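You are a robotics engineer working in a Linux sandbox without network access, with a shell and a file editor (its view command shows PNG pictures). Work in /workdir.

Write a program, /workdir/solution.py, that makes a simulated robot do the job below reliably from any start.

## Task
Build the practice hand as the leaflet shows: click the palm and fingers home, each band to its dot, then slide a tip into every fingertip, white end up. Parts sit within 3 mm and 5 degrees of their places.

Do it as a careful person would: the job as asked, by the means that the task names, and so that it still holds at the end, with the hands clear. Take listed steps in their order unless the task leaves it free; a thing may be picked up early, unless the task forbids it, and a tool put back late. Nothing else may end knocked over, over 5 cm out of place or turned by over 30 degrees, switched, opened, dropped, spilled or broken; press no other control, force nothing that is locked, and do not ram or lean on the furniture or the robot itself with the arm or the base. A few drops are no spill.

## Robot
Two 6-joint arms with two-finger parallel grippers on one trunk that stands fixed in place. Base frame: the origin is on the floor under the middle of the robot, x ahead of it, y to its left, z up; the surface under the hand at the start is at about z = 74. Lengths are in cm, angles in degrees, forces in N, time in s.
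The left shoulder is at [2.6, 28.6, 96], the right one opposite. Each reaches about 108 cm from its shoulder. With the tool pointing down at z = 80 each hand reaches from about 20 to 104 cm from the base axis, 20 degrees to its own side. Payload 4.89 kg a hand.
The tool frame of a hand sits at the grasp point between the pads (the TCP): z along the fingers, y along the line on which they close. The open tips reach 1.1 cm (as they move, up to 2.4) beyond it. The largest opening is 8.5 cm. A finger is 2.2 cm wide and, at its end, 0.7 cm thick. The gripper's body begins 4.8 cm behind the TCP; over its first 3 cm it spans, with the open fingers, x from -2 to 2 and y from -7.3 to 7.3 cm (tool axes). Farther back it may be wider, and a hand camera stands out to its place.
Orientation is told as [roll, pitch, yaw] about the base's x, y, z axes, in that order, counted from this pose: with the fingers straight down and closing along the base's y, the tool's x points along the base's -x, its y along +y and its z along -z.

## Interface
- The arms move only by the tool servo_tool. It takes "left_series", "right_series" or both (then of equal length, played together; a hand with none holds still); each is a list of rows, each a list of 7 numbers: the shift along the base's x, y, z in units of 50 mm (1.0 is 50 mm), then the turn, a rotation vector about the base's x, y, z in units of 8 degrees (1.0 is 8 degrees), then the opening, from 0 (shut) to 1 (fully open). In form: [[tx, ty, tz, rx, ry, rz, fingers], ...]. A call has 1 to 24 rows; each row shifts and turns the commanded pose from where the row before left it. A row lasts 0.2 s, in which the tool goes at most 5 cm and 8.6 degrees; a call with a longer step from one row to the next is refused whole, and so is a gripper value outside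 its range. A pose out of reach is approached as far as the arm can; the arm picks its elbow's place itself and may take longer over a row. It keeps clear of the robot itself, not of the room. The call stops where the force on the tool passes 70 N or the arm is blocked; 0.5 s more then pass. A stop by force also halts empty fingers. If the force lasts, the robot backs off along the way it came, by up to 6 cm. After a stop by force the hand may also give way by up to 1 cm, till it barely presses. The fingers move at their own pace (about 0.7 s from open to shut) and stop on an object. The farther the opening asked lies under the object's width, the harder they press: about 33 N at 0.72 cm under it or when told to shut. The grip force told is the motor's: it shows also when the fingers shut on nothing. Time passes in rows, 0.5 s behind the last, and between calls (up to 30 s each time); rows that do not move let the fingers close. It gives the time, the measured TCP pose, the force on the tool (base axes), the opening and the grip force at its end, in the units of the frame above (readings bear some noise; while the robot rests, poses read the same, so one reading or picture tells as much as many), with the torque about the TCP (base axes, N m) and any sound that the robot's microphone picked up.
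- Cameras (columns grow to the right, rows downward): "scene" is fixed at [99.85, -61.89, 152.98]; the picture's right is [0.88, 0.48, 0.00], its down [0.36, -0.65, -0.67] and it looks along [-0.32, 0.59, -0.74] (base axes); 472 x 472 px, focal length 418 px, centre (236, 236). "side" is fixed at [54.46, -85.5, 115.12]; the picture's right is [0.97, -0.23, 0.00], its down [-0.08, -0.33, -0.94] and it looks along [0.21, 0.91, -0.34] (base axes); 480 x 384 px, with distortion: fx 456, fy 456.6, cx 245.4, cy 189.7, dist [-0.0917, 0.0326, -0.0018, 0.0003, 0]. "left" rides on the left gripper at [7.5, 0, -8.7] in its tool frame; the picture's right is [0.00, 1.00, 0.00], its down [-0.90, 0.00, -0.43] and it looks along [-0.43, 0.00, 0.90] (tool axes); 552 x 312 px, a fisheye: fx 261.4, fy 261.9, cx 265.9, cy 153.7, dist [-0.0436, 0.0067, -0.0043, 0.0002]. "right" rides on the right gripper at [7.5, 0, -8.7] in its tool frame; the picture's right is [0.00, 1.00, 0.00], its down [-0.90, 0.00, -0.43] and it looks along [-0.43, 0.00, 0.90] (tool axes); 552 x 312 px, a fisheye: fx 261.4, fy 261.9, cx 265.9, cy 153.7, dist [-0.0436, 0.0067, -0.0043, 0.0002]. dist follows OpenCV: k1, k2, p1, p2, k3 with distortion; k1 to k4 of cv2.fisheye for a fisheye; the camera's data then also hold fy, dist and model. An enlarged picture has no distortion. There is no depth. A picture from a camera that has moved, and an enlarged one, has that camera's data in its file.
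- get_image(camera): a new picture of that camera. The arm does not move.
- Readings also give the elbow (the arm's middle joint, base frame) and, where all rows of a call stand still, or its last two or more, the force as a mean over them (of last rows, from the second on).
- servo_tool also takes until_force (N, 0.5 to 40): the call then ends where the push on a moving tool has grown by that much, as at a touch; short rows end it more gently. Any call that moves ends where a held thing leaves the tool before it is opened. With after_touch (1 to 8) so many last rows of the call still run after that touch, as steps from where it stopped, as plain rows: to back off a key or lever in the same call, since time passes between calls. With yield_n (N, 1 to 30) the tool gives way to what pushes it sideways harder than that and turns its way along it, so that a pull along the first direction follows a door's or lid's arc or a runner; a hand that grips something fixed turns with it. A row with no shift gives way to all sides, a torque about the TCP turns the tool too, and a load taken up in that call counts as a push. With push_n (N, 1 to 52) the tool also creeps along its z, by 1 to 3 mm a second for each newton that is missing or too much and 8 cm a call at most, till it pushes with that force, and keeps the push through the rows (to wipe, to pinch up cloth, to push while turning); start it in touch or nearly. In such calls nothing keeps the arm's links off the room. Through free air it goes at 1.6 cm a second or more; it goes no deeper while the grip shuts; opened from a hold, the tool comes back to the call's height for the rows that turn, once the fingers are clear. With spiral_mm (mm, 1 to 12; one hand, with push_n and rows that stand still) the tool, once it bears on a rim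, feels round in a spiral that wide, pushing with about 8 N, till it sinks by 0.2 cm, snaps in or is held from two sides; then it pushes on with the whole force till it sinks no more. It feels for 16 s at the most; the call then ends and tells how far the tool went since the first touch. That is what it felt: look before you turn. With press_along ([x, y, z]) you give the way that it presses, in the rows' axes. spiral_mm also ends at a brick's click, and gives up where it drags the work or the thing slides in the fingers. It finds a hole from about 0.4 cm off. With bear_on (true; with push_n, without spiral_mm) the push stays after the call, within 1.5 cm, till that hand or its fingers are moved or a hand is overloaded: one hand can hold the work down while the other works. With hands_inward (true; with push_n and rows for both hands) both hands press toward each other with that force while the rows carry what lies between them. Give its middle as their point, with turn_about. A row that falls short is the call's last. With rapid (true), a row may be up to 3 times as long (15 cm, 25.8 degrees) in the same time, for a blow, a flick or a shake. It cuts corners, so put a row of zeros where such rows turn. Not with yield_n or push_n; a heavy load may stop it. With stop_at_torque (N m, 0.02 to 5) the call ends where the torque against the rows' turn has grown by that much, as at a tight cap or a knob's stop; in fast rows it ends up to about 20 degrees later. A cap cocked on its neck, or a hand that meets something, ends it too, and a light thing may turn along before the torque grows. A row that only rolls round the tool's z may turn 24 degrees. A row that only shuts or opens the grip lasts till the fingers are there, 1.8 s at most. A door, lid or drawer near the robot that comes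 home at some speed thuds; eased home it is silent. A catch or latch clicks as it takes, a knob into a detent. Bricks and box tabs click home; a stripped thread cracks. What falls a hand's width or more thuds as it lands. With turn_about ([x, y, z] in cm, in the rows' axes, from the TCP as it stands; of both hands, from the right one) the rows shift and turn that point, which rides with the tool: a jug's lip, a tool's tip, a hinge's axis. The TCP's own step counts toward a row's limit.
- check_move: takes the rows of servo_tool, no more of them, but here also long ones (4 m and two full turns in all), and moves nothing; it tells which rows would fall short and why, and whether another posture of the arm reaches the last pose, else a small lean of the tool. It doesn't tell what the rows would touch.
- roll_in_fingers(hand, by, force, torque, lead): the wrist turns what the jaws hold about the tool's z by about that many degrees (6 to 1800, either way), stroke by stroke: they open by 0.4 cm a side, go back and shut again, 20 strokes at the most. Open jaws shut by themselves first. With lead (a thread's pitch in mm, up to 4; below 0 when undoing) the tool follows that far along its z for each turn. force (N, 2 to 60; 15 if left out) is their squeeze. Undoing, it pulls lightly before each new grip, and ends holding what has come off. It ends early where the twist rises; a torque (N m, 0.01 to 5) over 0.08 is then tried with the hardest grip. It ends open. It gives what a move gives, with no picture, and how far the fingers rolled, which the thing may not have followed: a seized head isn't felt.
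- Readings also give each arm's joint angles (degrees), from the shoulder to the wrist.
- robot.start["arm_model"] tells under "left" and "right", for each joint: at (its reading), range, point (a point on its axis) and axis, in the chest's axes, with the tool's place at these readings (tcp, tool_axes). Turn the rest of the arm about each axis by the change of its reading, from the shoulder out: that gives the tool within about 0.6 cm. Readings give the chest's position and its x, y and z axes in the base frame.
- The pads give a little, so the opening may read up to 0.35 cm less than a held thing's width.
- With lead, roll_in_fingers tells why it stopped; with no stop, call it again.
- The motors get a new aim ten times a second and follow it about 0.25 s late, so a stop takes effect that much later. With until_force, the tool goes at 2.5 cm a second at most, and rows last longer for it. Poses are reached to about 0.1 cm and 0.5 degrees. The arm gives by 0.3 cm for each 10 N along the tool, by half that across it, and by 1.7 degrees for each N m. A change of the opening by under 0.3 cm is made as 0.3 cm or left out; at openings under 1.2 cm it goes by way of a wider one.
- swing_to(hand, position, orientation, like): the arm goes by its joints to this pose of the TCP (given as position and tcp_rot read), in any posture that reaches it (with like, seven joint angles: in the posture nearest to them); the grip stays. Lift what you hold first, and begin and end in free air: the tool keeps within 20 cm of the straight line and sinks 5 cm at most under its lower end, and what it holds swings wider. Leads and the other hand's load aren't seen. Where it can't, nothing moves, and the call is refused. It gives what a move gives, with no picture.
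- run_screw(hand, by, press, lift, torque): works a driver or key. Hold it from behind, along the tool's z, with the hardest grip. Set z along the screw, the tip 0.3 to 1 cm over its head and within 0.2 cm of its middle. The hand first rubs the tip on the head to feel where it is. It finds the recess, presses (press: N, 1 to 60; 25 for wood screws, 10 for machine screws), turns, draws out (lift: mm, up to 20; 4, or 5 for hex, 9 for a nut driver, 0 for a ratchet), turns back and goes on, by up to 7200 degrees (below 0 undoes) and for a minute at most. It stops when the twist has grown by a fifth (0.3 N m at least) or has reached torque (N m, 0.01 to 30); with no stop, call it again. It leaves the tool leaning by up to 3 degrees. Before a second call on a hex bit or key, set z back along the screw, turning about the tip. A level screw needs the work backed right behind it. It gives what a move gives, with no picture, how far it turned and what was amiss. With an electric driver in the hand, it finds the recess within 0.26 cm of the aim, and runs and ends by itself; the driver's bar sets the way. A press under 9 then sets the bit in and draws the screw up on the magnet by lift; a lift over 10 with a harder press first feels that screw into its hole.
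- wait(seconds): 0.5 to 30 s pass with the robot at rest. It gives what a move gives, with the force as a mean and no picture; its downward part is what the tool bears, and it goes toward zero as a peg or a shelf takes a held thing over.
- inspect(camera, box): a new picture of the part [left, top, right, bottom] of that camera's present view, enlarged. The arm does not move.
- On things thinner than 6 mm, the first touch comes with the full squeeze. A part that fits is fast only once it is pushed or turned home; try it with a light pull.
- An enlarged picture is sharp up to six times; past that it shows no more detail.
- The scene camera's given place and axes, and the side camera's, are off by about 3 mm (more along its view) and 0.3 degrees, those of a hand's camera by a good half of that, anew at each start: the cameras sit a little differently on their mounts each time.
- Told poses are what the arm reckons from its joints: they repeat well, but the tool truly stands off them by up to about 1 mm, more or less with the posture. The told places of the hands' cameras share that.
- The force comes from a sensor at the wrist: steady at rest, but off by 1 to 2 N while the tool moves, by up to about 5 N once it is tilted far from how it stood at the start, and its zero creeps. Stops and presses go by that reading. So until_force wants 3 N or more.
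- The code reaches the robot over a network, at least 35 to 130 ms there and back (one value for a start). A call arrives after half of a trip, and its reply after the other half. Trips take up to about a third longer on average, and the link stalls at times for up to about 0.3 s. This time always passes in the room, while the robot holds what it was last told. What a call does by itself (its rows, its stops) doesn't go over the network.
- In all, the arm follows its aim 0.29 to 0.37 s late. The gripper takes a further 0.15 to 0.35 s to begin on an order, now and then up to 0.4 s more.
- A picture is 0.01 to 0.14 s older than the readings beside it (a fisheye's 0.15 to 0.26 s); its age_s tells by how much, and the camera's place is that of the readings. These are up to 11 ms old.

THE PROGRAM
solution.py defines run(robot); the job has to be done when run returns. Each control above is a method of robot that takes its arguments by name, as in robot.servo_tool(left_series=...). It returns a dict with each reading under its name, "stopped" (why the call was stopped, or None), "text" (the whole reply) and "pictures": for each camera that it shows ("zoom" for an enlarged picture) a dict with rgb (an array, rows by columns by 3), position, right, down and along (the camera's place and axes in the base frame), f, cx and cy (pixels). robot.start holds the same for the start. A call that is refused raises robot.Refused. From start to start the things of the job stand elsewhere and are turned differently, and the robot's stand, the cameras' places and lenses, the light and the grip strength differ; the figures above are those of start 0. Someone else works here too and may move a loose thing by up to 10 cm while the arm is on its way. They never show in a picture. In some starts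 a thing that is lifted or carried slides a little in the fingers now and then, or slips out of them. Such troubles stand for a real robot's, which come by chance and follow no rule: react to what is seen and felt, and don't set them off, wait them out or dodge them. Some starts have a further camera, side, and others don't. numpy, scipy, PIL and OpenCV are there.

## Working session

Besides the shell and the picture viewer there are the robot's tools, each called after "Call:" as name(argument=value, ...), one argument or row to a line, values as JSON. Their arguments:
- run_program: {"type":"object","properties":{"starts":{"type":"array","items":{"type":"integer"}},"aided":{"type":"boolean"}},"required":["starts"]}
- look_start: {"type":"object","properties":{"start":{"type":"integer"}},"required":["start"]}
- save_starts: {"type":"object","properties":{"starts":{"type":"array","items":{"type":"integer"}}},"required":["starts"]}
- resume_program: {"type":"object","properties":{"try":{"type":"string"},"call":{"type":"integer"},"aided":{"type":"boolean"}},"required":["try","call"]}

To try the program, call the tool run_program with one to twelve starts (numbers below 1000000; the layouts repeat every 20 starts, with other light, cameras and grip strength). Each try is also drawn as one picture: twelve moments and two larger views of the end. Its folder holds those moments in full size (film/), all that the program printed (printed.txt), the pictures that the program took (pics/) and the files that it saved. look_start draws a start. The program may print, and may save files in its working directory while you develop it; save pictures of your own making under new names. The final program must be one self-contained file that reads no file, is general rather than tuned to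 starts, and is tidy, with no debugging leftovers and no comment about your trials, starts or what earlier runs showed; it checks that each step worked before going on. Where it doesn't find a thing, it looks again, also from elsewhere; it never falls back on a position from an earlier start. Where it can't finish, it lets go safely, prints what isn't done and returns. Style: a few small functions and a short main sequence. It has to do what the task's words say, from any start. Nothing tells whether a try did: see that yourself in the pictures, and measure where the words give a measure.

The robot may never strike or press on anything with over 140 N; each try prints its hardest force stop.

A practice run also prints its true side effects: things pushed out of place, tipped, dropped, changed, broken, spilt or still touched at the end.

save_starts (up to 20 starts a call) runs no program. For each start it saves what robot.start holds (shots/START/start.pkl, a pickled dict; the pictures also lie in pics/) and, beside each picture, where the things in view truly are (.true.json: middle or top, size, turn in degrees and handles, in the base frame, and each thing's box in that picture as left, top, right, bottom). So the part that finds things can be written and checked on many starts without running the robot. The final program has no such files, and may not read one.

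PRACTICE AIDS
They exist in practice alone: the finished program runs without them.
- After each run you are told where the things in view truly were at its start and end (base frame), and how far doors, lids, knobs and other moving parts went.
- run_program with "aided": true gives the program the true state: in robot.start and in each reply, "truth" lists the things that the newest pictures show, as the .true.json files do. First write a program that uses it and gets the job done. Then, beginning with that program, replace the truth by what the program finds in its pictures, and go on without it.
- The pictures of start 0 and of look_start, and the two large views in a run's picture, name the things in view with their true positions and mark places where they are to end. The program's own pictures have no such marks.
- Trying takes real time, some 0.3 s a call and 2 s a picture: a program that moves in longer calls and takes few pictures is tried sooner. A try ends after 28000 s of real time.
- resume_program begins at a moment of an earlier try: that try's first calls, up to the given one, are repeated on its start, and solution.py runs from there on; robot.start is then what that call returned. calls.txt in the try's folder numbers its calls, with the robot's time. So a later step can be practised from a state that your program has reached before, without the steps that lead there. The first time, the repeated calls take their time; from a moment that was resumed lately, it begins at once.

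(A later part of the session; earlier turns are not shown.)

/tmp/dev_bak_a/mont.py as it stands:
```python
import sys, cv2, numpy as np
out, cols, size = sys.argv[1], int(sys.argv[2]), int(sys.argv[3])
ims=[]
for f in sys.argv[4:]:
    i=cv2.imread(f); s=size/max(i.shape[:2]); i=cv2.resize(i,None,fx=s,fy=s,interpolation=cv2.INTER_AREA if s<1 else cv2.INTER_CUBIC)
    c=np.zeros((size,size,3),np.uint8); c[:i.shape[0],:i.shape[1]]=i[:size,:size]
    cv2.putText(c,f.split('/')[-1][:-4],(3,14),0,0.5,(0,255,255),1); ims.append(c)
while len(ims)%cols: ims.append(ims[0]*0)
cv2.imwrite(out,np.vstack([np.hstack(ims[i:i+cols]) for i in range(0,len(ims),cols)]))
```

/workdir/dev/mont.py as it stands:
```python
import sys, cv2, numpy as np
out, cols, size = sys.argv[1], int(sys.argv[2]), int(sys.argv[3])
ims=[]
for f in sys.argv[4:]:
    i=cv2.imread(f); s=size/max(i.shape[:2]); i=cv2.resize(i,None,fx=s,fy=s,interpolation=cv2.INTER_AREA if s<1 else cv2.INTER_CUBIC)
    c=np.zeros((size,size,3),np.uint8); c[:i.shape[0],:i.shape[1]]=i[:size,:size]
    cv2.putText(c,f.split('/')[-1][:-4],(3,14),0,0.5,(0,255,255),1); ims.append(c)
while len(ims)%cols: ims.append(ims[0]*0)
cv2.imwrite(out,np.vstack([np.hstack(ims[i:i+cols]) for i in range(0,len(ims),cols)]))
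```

View /workdir/v/a.png

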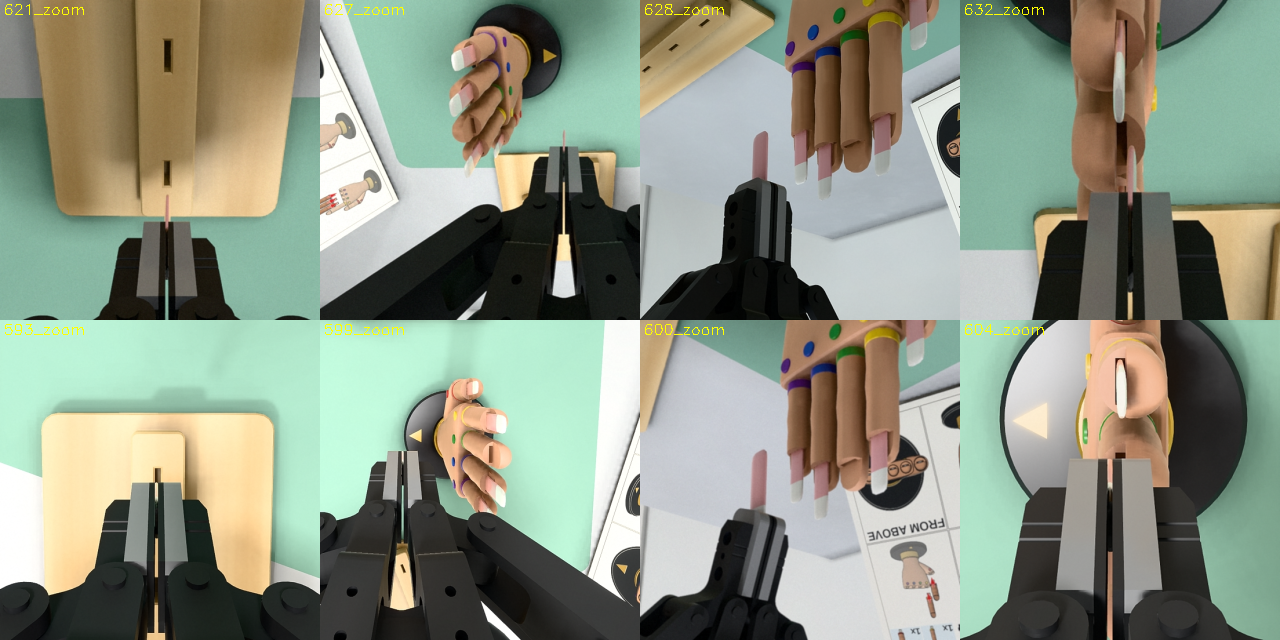

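View /workdir/runs/072_start301/film.png

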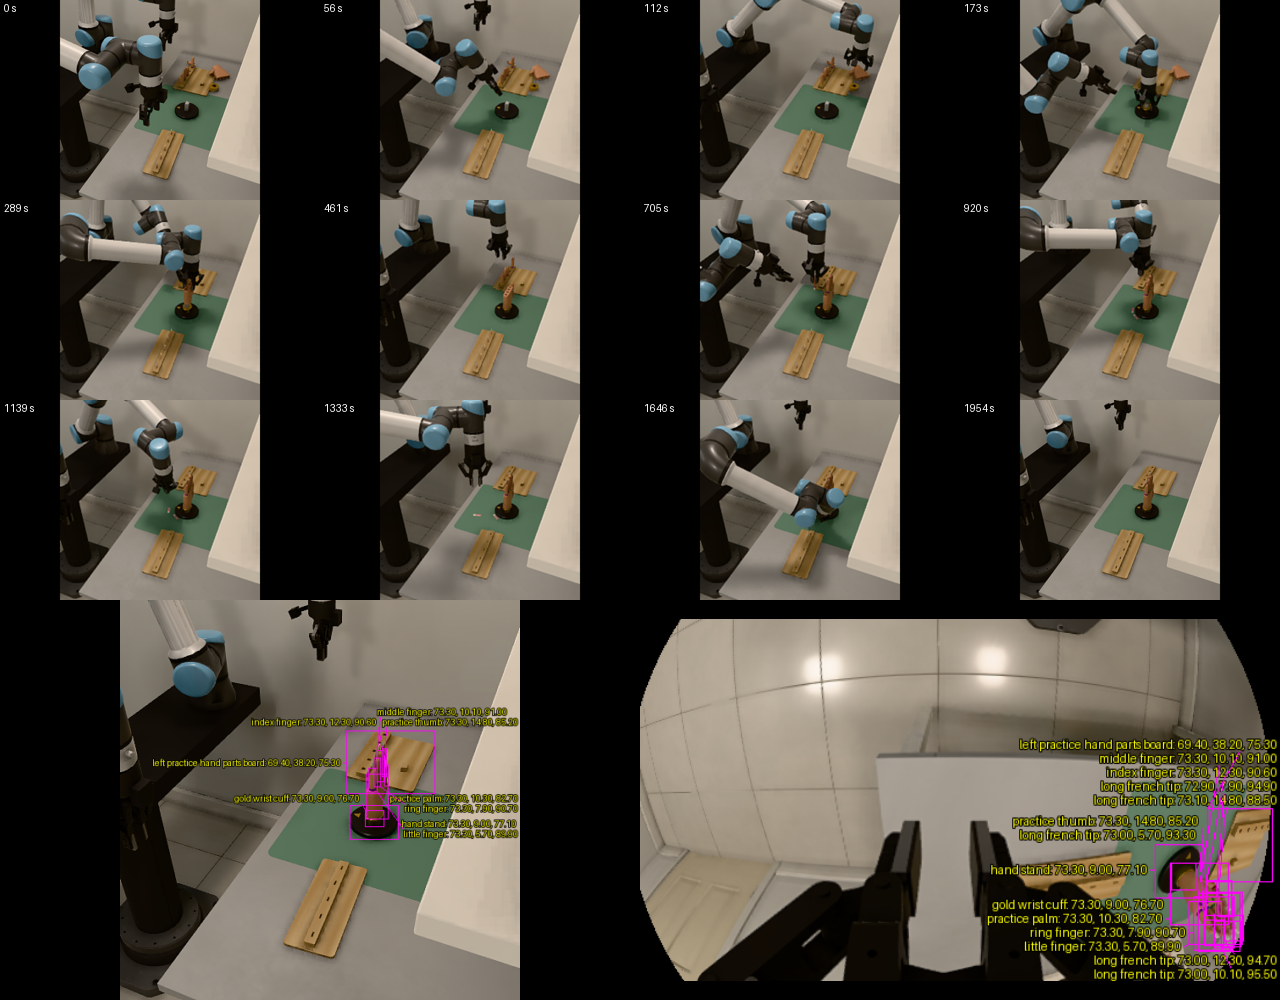

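Call:
run_program(
  starts=[310,311,312,313,314,315,316,317,318,319],
)

```text
start 310: the program ran to its end; ended at 1233 s after 629 calls; force stops 0; side effects: none; picture: runs/073_start310/film.png
truly, at the start (base frame, cm): hand stand middle [73.3, -1.0, 77.1], turned -90.0 degrees; gold wrist cuff middle [77.8, 44.7, 75.1], turned 158.0 degrees; long french tip middle [72.1, -20.7, 77.0], turned -95.0 degrees; long french tip middle [71.6, -25.7, 77.0], turned -95.0 degrees; long french tip middle [71.3, -30.7, 77.0], turned -95.0 degrees; long french tip middle [70.9, -35.7, 77.0], turned -95.0 degrees; long french tip middle [70.3, -40.7, 77.0], turned -95.0 degrees; practice palm middle [80.0, 27.7, 76.5], turned -158.0 degrees; practice thumb middle [59.9, 18.6, 75.8], turned -169.0 degrees; index finger middle [63.8, 18.2, 79.4], turned -90.0 degrees; middle finger middle [63.8, 23.2, 79.8], turned -90.0 degrees; ring finger middle [63.8, 38.2, 79.5], turned -90.0 degrees; little finger middle [63.8, 28.2, 78.7], turned -90.0 degrees; right practice hand parts board middle [71.3, -30.7, 75.1], turned -95.0 degrees; left practice hand parts board middle [69.3, 28.2, 75.3], turned -90.0 degrees
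truly, at the end (base frame, cm): hand stand middle [73.3, -1.0, 77.1], turned -90.0 degrees; gold wrist cuff middle [73.3, -0.9, 76.7], turned -90.0 degrees; long french tip middle [73.0, 0.1, 95.5], turned -89.0 degrees; long french tip middle [73.0, -2.0, 94.9], turned -89.0 degrees; long french tip middle [73.0, 2.4, 94.7], turned -89.0 degrees; long french tip middle [73.0, -4.3, 93.3], turned -90.0 degrees; long french tip middle [73.1, 4.9, 88.5], turned -90.0 degrees; practice palm middle [73.3, 0.3, 82.7], turned -90.0 degrees; practice thumb middle [73.4, 4.8, 85.2], turned -90.0 degrees; index finger middle [73.3, 2.3, 90.6], turned -89.0 degrees; middle finger middle [73.3, 0.1, 91.0], turned -90.0 degrees; ring finger middle [73.3, -2.1, 90.7], turned -91.0 degrees; little finger middle [73.3, -4.3, 89.9], turned -90.0 degrees; left practice hand parts board middle [69.3, 28.2, 75.3], turned -90.0 degrees; right practice hand parts board middle [71.3, -30.7, 75.1], turned -95.0 degrees
thumb: the left hand did not get to its place (stopped in row 24 (left hand): the held thing left the tool; the commanded pose is now the measured one)

start 311: the program ran to its end; ended at 1074 s after 562 calls; force stops 0; side effects: none; picture: runs/073_start311/film.png
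truly, at the start (base frame, cm): hand stand middle [58.3, -1.0, 77.1], turned -90.0 degrees; gold wrist cuff middle [61.5, 41.0, 75.9], turned 17.0 degrees; long french tip middle [58.5, -21.0, 77.0], turned -86.0 degrees; long french tip middle [58.8, -26.0, 77.0], turned -86.0 degrees; long french tip middle [59.3, -30.9, 77.0], turned -86.0 degrees; long french tip middle [59.6, -35.9, 77.0], turned -86.0 degrees; long french tip middle [59.8, -40.9, 77.0], turned -86.0 degrees; practice palm middle [61.9, 20.6, 76.5], turned -74.0 degrees; practice thumb middle [44.3, 40.0, 75.8], turned 75.0 degrees; index finger middle [48.8, 18.2, 79.4], turned -90.0 degrees; middle finger middle [48.8, 23.2, 79.8], turned -90.0 degrees; ring finger middle [48.8, 38.2, 79.5], turned -90.0 degrees; little finger middle [48.8, 28.2, 78.7], turned -90.0 degrees; left practice hand parts board middle [54.3, 28.2, 75.3], turned -90.0 degrees; right practice hand parts board middle [59.2, -30.9, 75.1], turned -86.0 degrees; practice hand leaflet middle [95.2, 1.7, 87.3], turned -73.0 degrees
truly, at the end (base frame, cm): hand stand middle [58.3, -1.0, 77.1], turned -90.0 degrees; gold wrist cuff middle [58.3, -1.0, 76.7], turned -90.0 degrees; long french tip middle [58.0, 0.1, 95.5], turned -89.0 degrees; long french tip middle [58.0, -2.1, 94.9], turned -90.0 degrees; long french tip middle [58.0, 2.3, 94.7], turned -89.0 degrees; long french tip middle [58.0, -4.3, 93.3], turned -90.0 degrees; long french tip middle [58.0, 4.8, 88.5], turned -90.0 degrees; practice palm middle [58.3, 0.3, 82.7], turned -90.0 degrees; practice thumb middle [58.3, 4.8, 85.2], turned -90.0 degrees; index finger middle [58.3, 2.3, 90.6], turned -91.0 degrees; middle finger middle [58.3, 0.1, 91.0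], turned -90.0 degrees; ring finger middle [58.3, -2.1, 90.7], turned -91.0 degrees; little finger middle [58.3, -4.3, 89.9], turned -90.0 degrees; left practice hand parts board middle [54.3, 28.2, 75.3], turned -90.0 degrees; right practice hand parts board middle [58.5, -31.0, 75.1], turned -86.0 degrees

start 312: the program ran to its end; ended at 1182 s after 593 calls; force stops 0; side effects: none; picture: runs/073_start312/film.png
truly, at the start (base frame, cm): hand stand middle [63.3, 14.0, 77.1], turned -90.0 degrees; gold wrist cuff middle [68.4, 52.3, 75.9], turned 83.0 degrees; long french tip middle [50.8, -3.6, 77.0], turned -75.0 degrees; long french tip middle [52.1, -8.4, 77.0], turned -75.0 degrees; long french tip middle [53.5, -13.2, 77.0], turned -75.0 degrees; long french tip middle [54.8, -18.1, 77.0], turned -75.0 degrees; long french tip middle [55.9, -23.0, 77.0], turned -75.0 degrees; practice palm middle [69.9, 44.4, 76.3], turned 19.0 degrees; practice thumb middle [45.8, 43.8, 75.0], turned 154.0 degrees; index finger middle [54.7, 33.6, 79.4], turned -84.0 degrees; middle finger middle [54.2, 38.6, 79.8], turned -84.0 degrees; ring finger middle [52.7, 53.5, 79.5], turned -84.0 degrees; little finger middle [53.7, 43.5, 78.7], turned -84.0 degrees; right practice hand parts board middle [53.4, -13.3, 75.1], turned -75.0 degrees; left practice hand parts board middle [59.2, 44.1, 75.3], turned -84.0 degrees
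truly, at the end (base frame, cm): hand stand middle [63.3, 14.0, 77.1], turned -90.0 degrees; gold wrist cuff middle [63.3, 14.0, 76.7], turned -90.0 degrees; long french tip middle [63.0, 15.1, 95.5], turned -90.0 degrees; long french tip middle [63.0, 12.9, 94.9], turned -90.0 degrees; long french tip middle [63.0, 17.3, 94.7], turned -90.0 degrees; long french tip middle [62.9, 10.7, 93.3], turned -89.0 degrees; long french tip middle [63.0, 19.8, 88.5], turned -90.0 degrees; practice palm middle [63.3, 15.3, 82.7], turned -90.0 degrees; practice thumb middle [63.3, 19.8, 85.2], turned -90.0 degrees; index finger middle [63.3, 17.3, 90.6], turned -91.0 degrees; middle finger middle [63.3, 15.1, 91.0], turned -90.0 degrees; ring finger middle [63.3, 12.9, 90.7], turned -90.0 degrees; little finger middle [63.3, 10.7, 89.9], turned -89.0 degrees; left practice hand parts board middle [59.2, 44.1, 75.3], turned -84.0 degrees; right practice hand parts board middle [52.7, -13.5, 75.1], turned -75.0 degrees
tip 2: something is in the way of the jaws

start 313: the program ran to its end; ended at 1089 s after 586 calls; force stops 0; side effects: none; picture: runs/073_start313/film.png
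truly, at the start (base frame, cm): hand stand middle [73.3, -1.0, 77.1], turned -90.0 degrees; gold wrist cuff middle [72.3, 44.0, 75.1], turned 2.0 degrees; long french tip middle [74.9, -21.0, 77.0], turned -102.0 degrees; long french tip middle [73.9, -25.9, 77.0], turned -102.0 degrees; long french tip middle [73.1, -30.8, 77.0], turned -102.0 degrees; long french tip middle [72.1, -35.7, 77.0], turned -102.0 degrees; long french tip middle [70.9, -40.6, 77.0], turned -102.0 degrees; practice palm middle [77.6, 25.4, 79.7], turned -26.0 degrees; practice thumb middle [60.1, 26.1, 75.8], turned -82.0 degrees; index finger middle [63.8, 18.2, 79.4], turned -90.0 degrees; middle finger middle [63.8, 23.2, 79.8], turned -90.0 degrees; ring finger middle [63.8, 38.2, 79.5], turned -90.0 degrees; little finger middle [63.8, 28.2, 78.7], turned -90.0 degrees; left practice hand parts board middle [69.3, 28.2, 75.3], turned -90.0 degrees; right practice hand parts board middle [73.0, -30.8, 75.1], turned -102.0 degrees
truly, at the end (base frame, cm): hand stand middle [73.3, -1.0, 77.1], turned -90.0 degrees; gold wrist cuff middle [73.3, -1.0, 76.7], turned -90.0 degrees; long french tip middle [73.0, 0.1, 95.5], turned -89.0 degrees; long french tip middle [73.0, -2.1, 94.9], turned -89.0 degrees; long french tip middle [73.0, 2.3, 94.7], turned -89.0 degrees; long french tip middle [73.0, -4.3, 93.3], turned -90.0 degrees; long french tip middle [73.0, 4.8, 88.5], turned -90.0 degrees; practice palm middle [73.3, 0.3, 82.7], turned -90.0 degrees; practice thumb middle [73.3, 4.8, 85.2], turned -90.0 degrees; index finger middle [73.3, 2.3, 90.6], turned -90.0 degrees; middle finger middle [73.3, 0.1, 91.0], turned -90.0 degrees; ring finger middle [73.3, -2.1, 90.7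], turned -90.0 degrees; little finger middle [73.3, -4.3, 89.9], turned -90.0 degrees; left practice hand parts board middle [69.3, 28.2, 75.3], turned -90.0 degrees; right practice hand parts board middle [72.7, -30.8, 75.1], turned -103.0 degrees
palm: the left hand did not get to its place (stopped in row 16 (left hand): the held thing left the tool; the commanded pose is now the measured one)

start 314: the program ran to its end; ended at 1320 s after 697 calls; force stops 0; side effects: none; picture: runs/073_start314/film.png
truly, at the start (base frame, cm): hand stand middle [63.3, 9.0, 77.1], turned -90.0 degrees; gold wrist cuff middle [69.4, 53.9, 75.5], turned -124.0 degrees; long french tip middle [64.9, -10.3, 77.0], turned -95.0 degrees; long french tip middle [64.4, -15.3, 77.0], turned -95.0 degrees; long french tip middle [64.2, -20.3, 77.0], turned -95.0 degrees; long french tip middle [63.7, -25.3, 77.0], turned -95.0 degrees; long french tip middle [63.2, -30.2, 77.0], turned -95.0 degrees; practice palm middle [66.0, 40.0, 76.5], turned -14.0 degrees; practice thumb middle [48.3, 51.8, 75.0], turned 177.0 degrees; index finger middle [53.8, 28.2, 79.4], turned -90.0 degrees; middle finger middle [53.8, 33.2, 79.8], turned -90.0 degrees; ring finger middle [53.8, 48.2, 79.5], turned -90.0 degrees; little finger middle [53.8, 38.2, 78.7], turned -90.0 degrees; right practice hand parts board middle [64.1, -20.3, 75.1], turned -95.0 degrees; left practice hand parts board middle [59.3, 38.2, 75.3], turned -90.0 degrees; practice hand leaflet middle [98.9, 1.6, 87.3], turned -74.0 degrees
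truly, at the end (base frame, cm): hand stand middle [63.3, 9.0, 77.1], turned -90.0 degrees; gold wrist cuff middle [63.3, 9.0, 76.7], turned -90.0 degrees; long french tip middle [63.0, 10.1, 95.5], turned -89.0 degrees; long french tip middle [63.0, 7.9, 94.9], turned -90.0 degrees; long french tip middle [63.0, 12.3, 94.7], turned -89.0 degrees; long french tip middle [63.0, 5.7, 93.3], turned -90.0 degrees; long french tip middle [63.0, 14.8, 88.5], turned -90.0 degrees; practice palm middle [63.3, 10.3, 82.7], turned -90.0 degrees; practice thumb middle [63.3, 14.8, 85.2], turned -90.0 degrees; index finger middle [63.3, 12.3, 90.6], turned -90.0 degrees; middle finger middle [63.3, 10.1, 91.0], turned -90.0 degrees; ring finger middle [63.3, 7.9, 90.7], turned -91.0 degrees; little finger middle [63.3, 5.7, 89.9], turned -91.0 degrees; left practice hand parts board middle [59.3, 38.2, 75.3], turned -90.0 degrees; right practice hand parts board middle [63.9, -20.3, 75.1], turned -94.0 degrees
tip 2: it has slipped out
tip 4: it has slipped out
tip 4: it has slipped out

start 315: the program ran to its end; ended at 1061 s after 564 calls; force stops 0; side effects: none; picture: runs/073_start315/film.png
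truly, at the start (base frame, cm): hand stand middle [73.3, -1.0, 77.1], turned -90.0 degrees; gold wrist cuff middle [76.2, 44.6, 75.1], turned -116.0 degrees; long french tip middle [61.7, -20.0, 77.0], turned -84.0 degrees; long french tip middle [62.2, -25.0, 77.0], turned -84.0 degrees; long french tip middle [62.8, -29.9, 77.0], turned -84.0 degrees; long french tip middle [63.3, -34.9, 77.0], turned -84.0 degrees; long french tip middle [63.7, -39.9, 77.0], turned -84.0 degrees; practice palm middle [74.8, 19.5, 76.5], turned -101.0 degrees; practice thumb middle [52.5, 21.5, 75.0], turned -23.0 degrees; index finger middle [63.8, 18.2, 79.4], turned -90.0 degrees; middle finger middle [63.8, 23.2, 79.8], turned -90.0 degrees; ring finger middle [63.8, 38.2, 79.5], turned -90.0 degrees; little finger middle [63.8, 28.2, 78.7], turned -90.0 degrees; left practice hand parts board middle [69.3, 28.2, 75.3], turned -90.0 degrees; right practice hand parts board middle [62.8, -29.9, 75.1], turned -84.0 degrees
truly, at the end (base frame, cm): hand stand middle [73.3, -1.0, 77.1], turned -90.0 degrees; gold wrist cuff middle [73.3, -1.0, 76.7], turned -90.0 degrees; long french tip middle [73.0, 0.1, 95.5], turned -89.0 degrees; long french tip middle [73.0, -2.1, 94.9], turned -90.0 degrees; long french tip middle [73.0, 2.3, 94.7], turned -90.0 degrees; long french tip middle [73.0, -4.3, 93.3], turned -90.0 degrees; long french tip middle [73.0, 4.8, 88.5], turned -90.0 degrees; practice palm middle [73.3, 0.3, 82.7], turned -90.0 degrees; practice thumb middle [73.3, 4.8, 85.2], turned -90.0 degrees; index finger middle [73.3, 2.3, 90.6], turned -90.0 degrees; middle finger middle [73.3, 0.1, 91.0], turned -90.0 degrees; ring finger middle [73.3, -2.1, 90.7],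 turned -90.0 degrees; little finger middle [73.3, -4.3, 89.9], turned -90.0 degrees; right practice hand parts board middle [62.9, -29.9, 75.1], turned -84.0 degrees; left practice hand parts board middle [69.3, 28.2, 75.3], turned -90.0 degrees

start 316: the program ran to its end; ended at 1072 s after 562 calls; force stops 0; side effects: none; picture: runs/073_start316/film.png
truly, at the start (base frame, cm): hand stand middle [68.3, 4.0, 77.1], turned -90.0 degrees; gold wrist cuff middle [74.1, 32.1, 75.9], turned -16.0 degrees; long french tip middle [60.7, -15.7, 77.0], turned -63.0 degrees; long french tip middle [62.9, -20.2, 77.0], turned -63.0 degrees; long french tip middle [65.3, -24.6, 77.0], turned -63.0 degrees; long french tip middle [67.5, -29.1, 77.0], turned -63.0 degrees; long french tip middle [69.7, -33.6, 77.0], turned -63.0 degrees; practice palm middle [74.3, 23.7, 76.5], turned 17.0 degrees; practice thumb middle [51.8, 36.1, 75.0], turned -137.0 degrees; index finger middle [60.2, 23.8, 79.4], turned -87.0 degrees; middle finger middle [60.0, 28.8, 79.8], turned -87.0 degrees; ring finger middle [59.1, 43.7, 79.5], turned -87.0 degrees; little finger middle [59.7, 33.7, 78.7], turned -87.0 degrees; right practice hand parts board middle [65.2, -24.6, 75.1], turned -63.0 degrees; left practice hand parts board middle [65.2, 34.1, 75.3], turned -87.0 degrees
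truly, at the end (base frame, cm): hand stand middle [68.3, 4.0, 77.1], turned -90.0 degrees; gold wrist cuff middle [68.3, 4.0, 76.7], turned -90.0 degrees; long french tip middle [68.0, 5.1, 95.5], turned -90.0 degrees; long french tip middle [68.0, 2.9, 94.9], turned -90.0 degrees; long french tip middle [68.0, 7.3, 94.7], turned -90.0 degrees; long french tip middle [68.0, 0.7, 93.3], turned -90.0 degrees; long french tip middle [68.0, 9.8, 88.5], turned -91.0 degrees; practice palm middle [68.3, 5.3, 82.7], turned -90.0 degrees; practice thumb middle [68.3, 9.8, 85.2], turned -91.0 degrees; index finger middle [68.3, 7.3, 90.6], turned -91.0 degrees; middle finger middle [68.3, 5.1, 91.0], turned -90.0 degrees; ring finger middle [68.3, 2.9, 90.7], turned -90.0 degrees; little finger middle [68.3, 0.7, 89.9], turned -90.0 degrees; left practice hand parts board middle [65.2, 34.0, 75.3], turned -87.0 degrees; right practice hand parts board middle [65.3, -24.6, 75.1], turned -63.0 degrees

start 317: the program ran to its end; ended at 1138 s after 589 calls; force stops 0; side effects: none; picture: runs/073_start317/film.png
truly, at the start (base frame, cm): hand stand middle [63.3, 9.0, 77.1], turned -90.0 degrees; gold wrist cuff middle [64.3, 48.4, 75.9], turned 58.0 degrees; long french tip middle [60.3, -9.5, 77.0], turned -75.0 degrees; long french tip middle [61.6, -14.4, 77.0], turned -75.0 degrees; long french tip middle [63.1, -19.2, 77.0], turned -75.0 degrees; long french tip middle [64.4, -24.0, 77.0], turned -75.0 degrees; long french tip middle [65.5, -28.8, 77.0], turned -75.0 degrees; practice palm middle [66.0, 37.5, 79.7], turned 156.0 degrees; practice thumb middle [47.7, 33.4, 75.1], turned 98.0 degrees; index finger middle [54.8, 27.3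, 79.4], turned -92.0 degrees; middle finger middle [55.0, 32.3, 79.8], turned -92.0 degrees; ring finger middle [55.7, 47.3, 79.5], turned -92.0 degrees; little finger middle [55.2, 37.3, 78.7], turned -92.0 degrees; right practice hand parts board middle [63.0, -19.2, 75.1], turned -75.0 degrees; left practice hand parts board middle [60.7, 37.1, 75.3], turned -92.0 degrees
truly, at the end (base frame, cm): hand stand middle [63.3, 9.0, 77.1], turned -90.0 degrees; gold wrist cuff middle [63.3, 9.0, 76.7], turned -90.0 degrees; long french tip middle [63.0, 10.1, 95.5], turned -90.0 degrees; long french tip middle [63.0, 7.9, 94.9], turned -90.0 degrees; long french tip middle [63.0, 12.3, 94.7], turned -90.0 degrees; long french tip middle [63.0, 5.7, 93.3], turned -90.0 degrees; long french tip middle [63.0, 14.8, 88.5], turned -90.0 degrees; practice palm middle [63.3, 10.3, 82.7], turned -90.0 degrees; practice thumb middle [63.3, 14.8, 85.2], turned -90.0 degrees; index finger middle [63.3, 12.3, 90.6], turned -90.0 degrees; middle finger middle [63.3, 10.1, 91.0], turned -91.0 degrees; ring finger middle [63.3, 7.9, 90.7], turned -91.0 degrees; little finger middle [63.3, 5.7, 89.9], turned -90.0 degrees; left practice hand parts board middle [60.8, 37.1, 75.3], turned -92.0 degrees; right practice hand parts board middle [62.6, -19.3, 75.1], turned -74.0 degrees
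tip 3: it has slipped out

start 318: the program ran to its end; ended at 1201 s after 619 calls; force stops 0; side effects: none; picture: runs/073_start318/film.png
truly, at the start (base frame, cm): hand stand middle [73.3, -1.0, 77.1], turned -90.0 degrees; gold wrist cuff middle [80.0, 38.5, 75.9], turned 110.0 degrees; long french tip middle [69.1, -20.4, 77.0], turned -85.0 degrees; long french tip middle [69.5, -25.3, 77.0], turned -85.0 degrees; long french tip middle [70.0, -30.3, 77.0], turned -85.0 degrees; long french tip middle [70.4, -35.3, 77.0], turned -85.0 degrees; long french tip middle [70.7, -40.3, 77.0], turned -85.0 degrees; practice palm middle [81.9, 23.9, 76.3], turned -100.0 degrees; practice thumb middle [61.0, 40.0, 75.8], turned 38.0 degrees; index finger middle [65.4, 17.7, 79.4], turned -88.0 degrees; middle finger middle [65.2, 22.7, 79.8], turned -88.0 degrees; ring finger middle [64.8, 37.7, 79.5], turned -88.0 degrees; little finger middle [65.1, 27.7, 78.7], turned -88.0 degrees; right practice hand parts board middle [69.9, -30.3, 75.1], turned -85.0 degrees; left practice hand parts board middle [70.6, 27.9, 75.3], turned -88.0 degrees
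truly, at the end (base frame, cm): hand stand middle [73.3, -1.0, 77.1], turned -90.0 degrees; gold wrist cuff middle [73.3, -1.0, 76.7], turned -90.0 degrees; long french tip middle [73.0, 0.1, 95.5], turned -91.0 degrees; long french tip middle [73.0, -2.1, 94.9], turned -91.0 degrees; long french tip middle [73.1, 2.3, 94.7], turned -91.0 degrees; long french tip middle [73.0, -4.3, 93.3], turned -91.0 degrees; long french tip middle [73.1, 4.8, 88.5], turned -90.0 degrees; practice palm middle [73.3, 0.3, 82.7], turned -91.0 degrees; practice thumb middle [73.3, 4.8, 85.2], turned -90.0 degrees; index finger middle [73.3, 2.3, 90.6], turned -90.0 degrees; middle finger middle [73.3, 0.1, 91.0], turned -90.0 degrees; ring finger middle [73.3, -2.1, 90.7], turned -90.0 degrees; little finger middle [73.3, -4.3, 89.9], turned -91.0 degrees; right practice hand parts board middle [69.9, -30.3, 75.1], turned -85.0 degrees; left practice hand parts board middle [70.6, 27.9, 75.3], turned -88.0 degrees
tip 5: it is no longer where it was

start 319: the program ran to its end; ended at 1139 s after 574 calls; force stops 0; side effects: none; picture: runs/073_start319/film.png
truly, at the start (base frame, cm): hand stand middle [68.3, -1.0, 77.1], turned -90.0 degrees; gold wrist cuff middle [74.0, 43.7, 75.5], turned -74.0 degrees; long french tip middle [57.5, -20.1, 77.0], turned -67.0 degrees; long french tip middle [59.4, -24.7, 77.0], turned -67.0 degrees; long french tip middle [61.5, -29.2, 77.0], turned -67.0 degrees; long french tip middle [63.4, -33.8, 77.0], turned -67.0 degrees; long french tip middle [65.2, -38.5, 77.0], turned -67.0 degrees; practice palm middle [76.4, 27.6, 76.1], turned -158.0 degrees; practice thumb middle [51.2, 24.7, 75.3], turned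 -114.0 degrees; index finger middle [58.8, 18.2, 79.4], turned -90.0 degrees; middle finger middle [58.8, 23.2, 79.8], turned -90.0 degrees; ring finger middle [58.8, 38.2, 79.5], turned -90.0 degrees; little finger middle [58.8, 28.2, 78.7], turned -90.0 degrees; right practice hand parts board middle [61.4, -29.3, 75.1], turned -67.0 degrees; left practice hand parts board middle [64.3, 28.2, 75.3], turned -90.0 degrees
truly, at the end (base frame, cm): hand stand middle [68.3, -1.0, 77.1], turned -90.0 degrees; gold wrist cuff middle [68.3, -1.0, 76.7], turned -90.0 degrees; long french tip middle [68.0, 0.1, 95.5], turned -90.0 degrees; long french tip middle [68.0, -2.1, 94.9], turned -90.0 degrees; long french tip middle [68.0, 2.3, 94.7], turned -90.0 degrees; long french tip middle [68.0, -4.3, 93.3], turned -90.0 degrees; long french tip middle [68.0, 4.8, 88.5], turned -90.0 degrees; practice palm middle [68.3, 0.3, 82.7], turned -90.0 degrees; practice thumb middle [68.3, 4.8, 85.2], turned -90.0 degrees; index finger middle [68.3, 2.3, 90.6], turned -91.0 degrees; middle finger middle [68.3, 0.1, 91.0], turned -90.0 degrees; ring finger middle [68.3, -2.1, 90.7], turned -90.0 degrees; little finger middle [68.3, -4.3, 89.9], turned -90.0 degrees; right practice hand parts board middle [61.1, -29.4, 75.1], turned -67.0 degrees; left practice hand parts board middle [64.3, 28.2, 75.3], turned -90.0 degrees
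```

```bash
cd /workdir/dev; cmp ../solution.py clean_v7.py && echo "solution is v7"; cmp ../solution.py ../runs/073_start319/solution.py && echo "same as run 073"; pick() { ls ../runs/073_start$1/pics/*_zoom.png | sort -V | tail -7 | sed -n '1p;3p;7p'; }; F=""; for s in 310 311 312 313 314; do F="$F $(pick $s)"; done; python mont.py ../v/a.png 6 300 $F; F=""; for s in 315 316 317 318 319; do F="$F $(pick $s)"; done; python mont.py ../v/b.png 6 300 $F
```

```text
solution is v7
same as run 073
```

View /workdir/v/a.png

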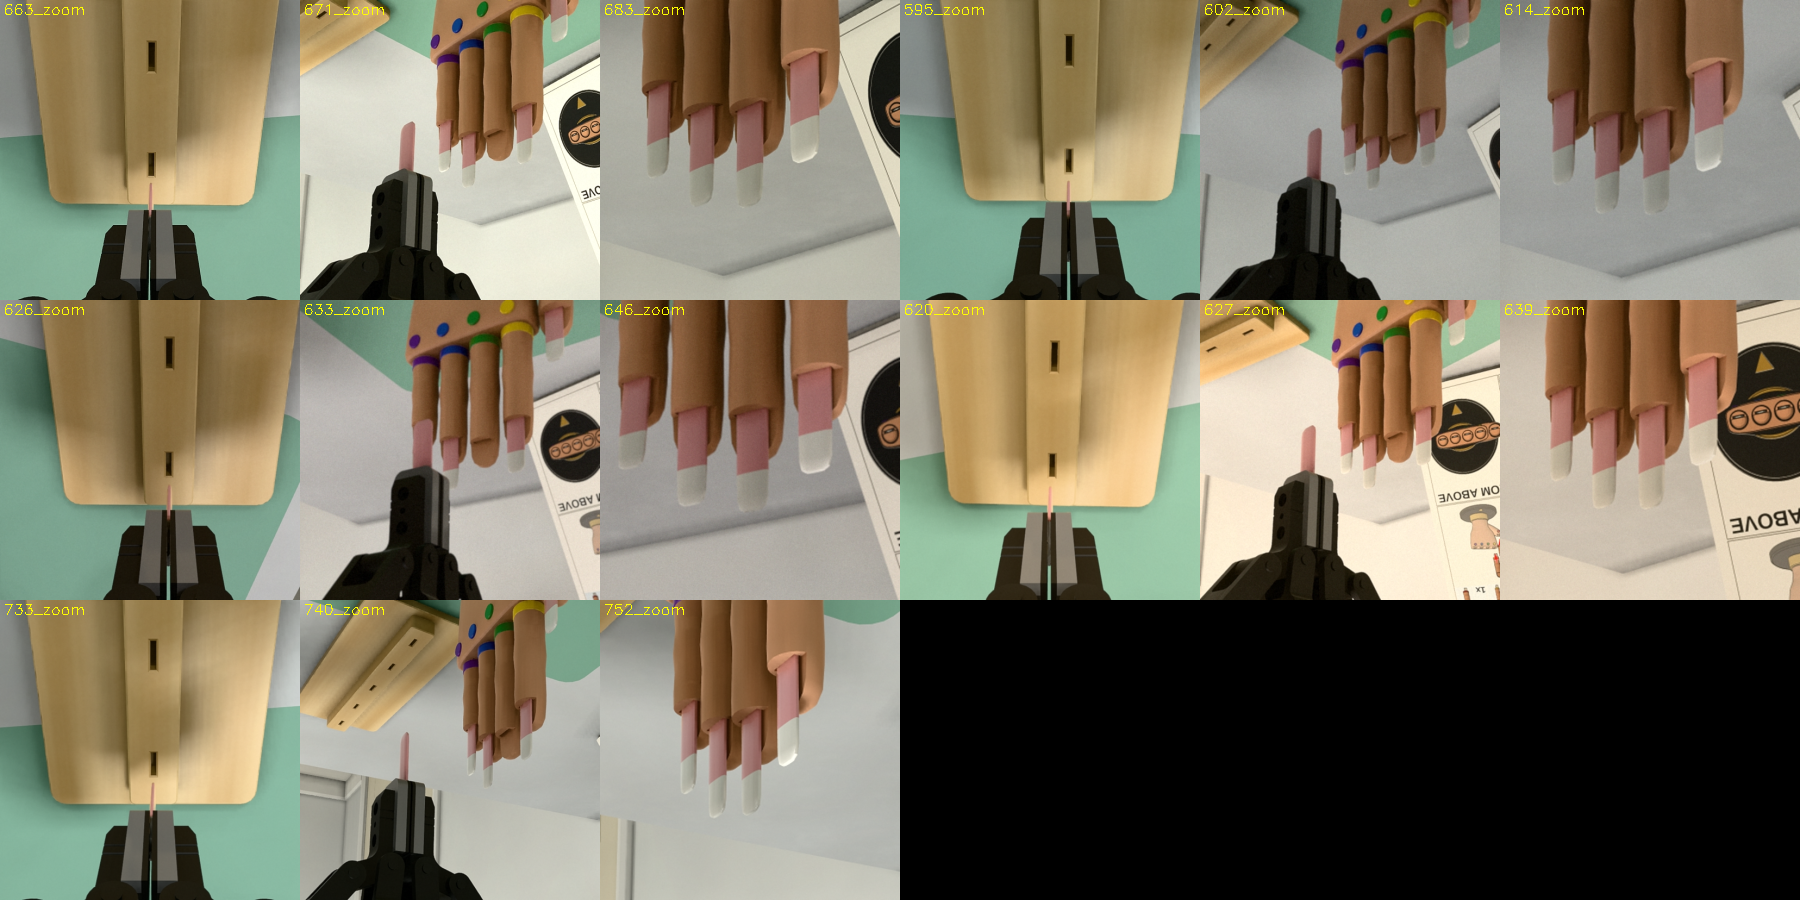

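View /workdir/v/b.png

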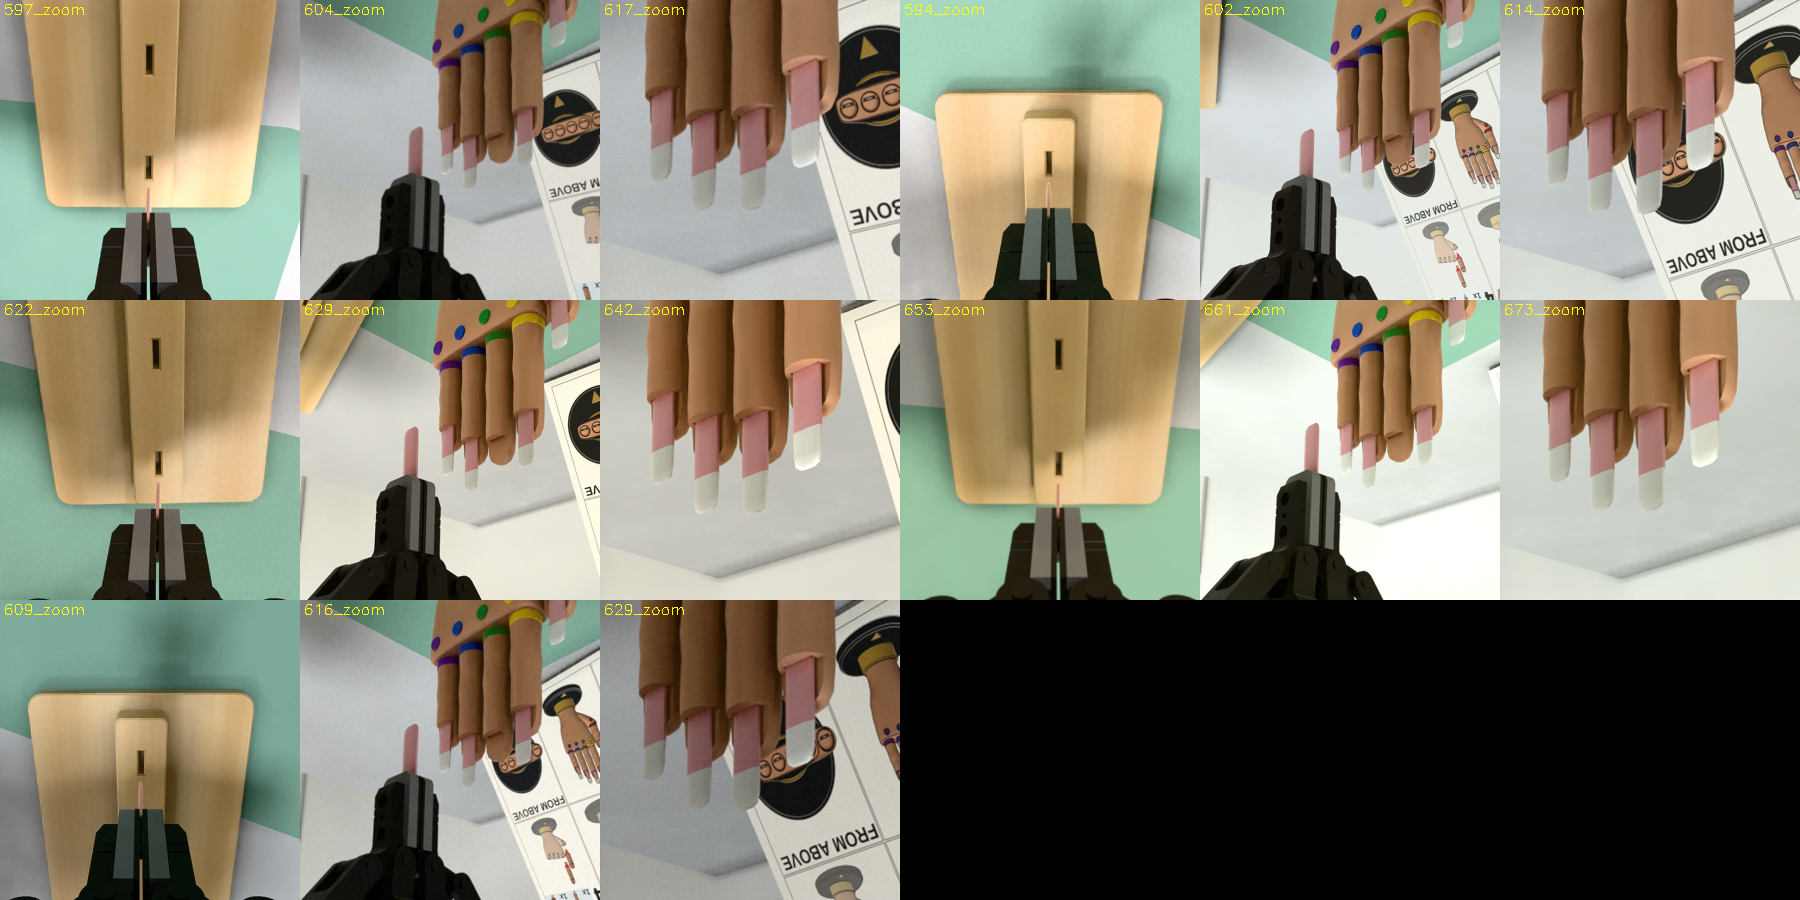

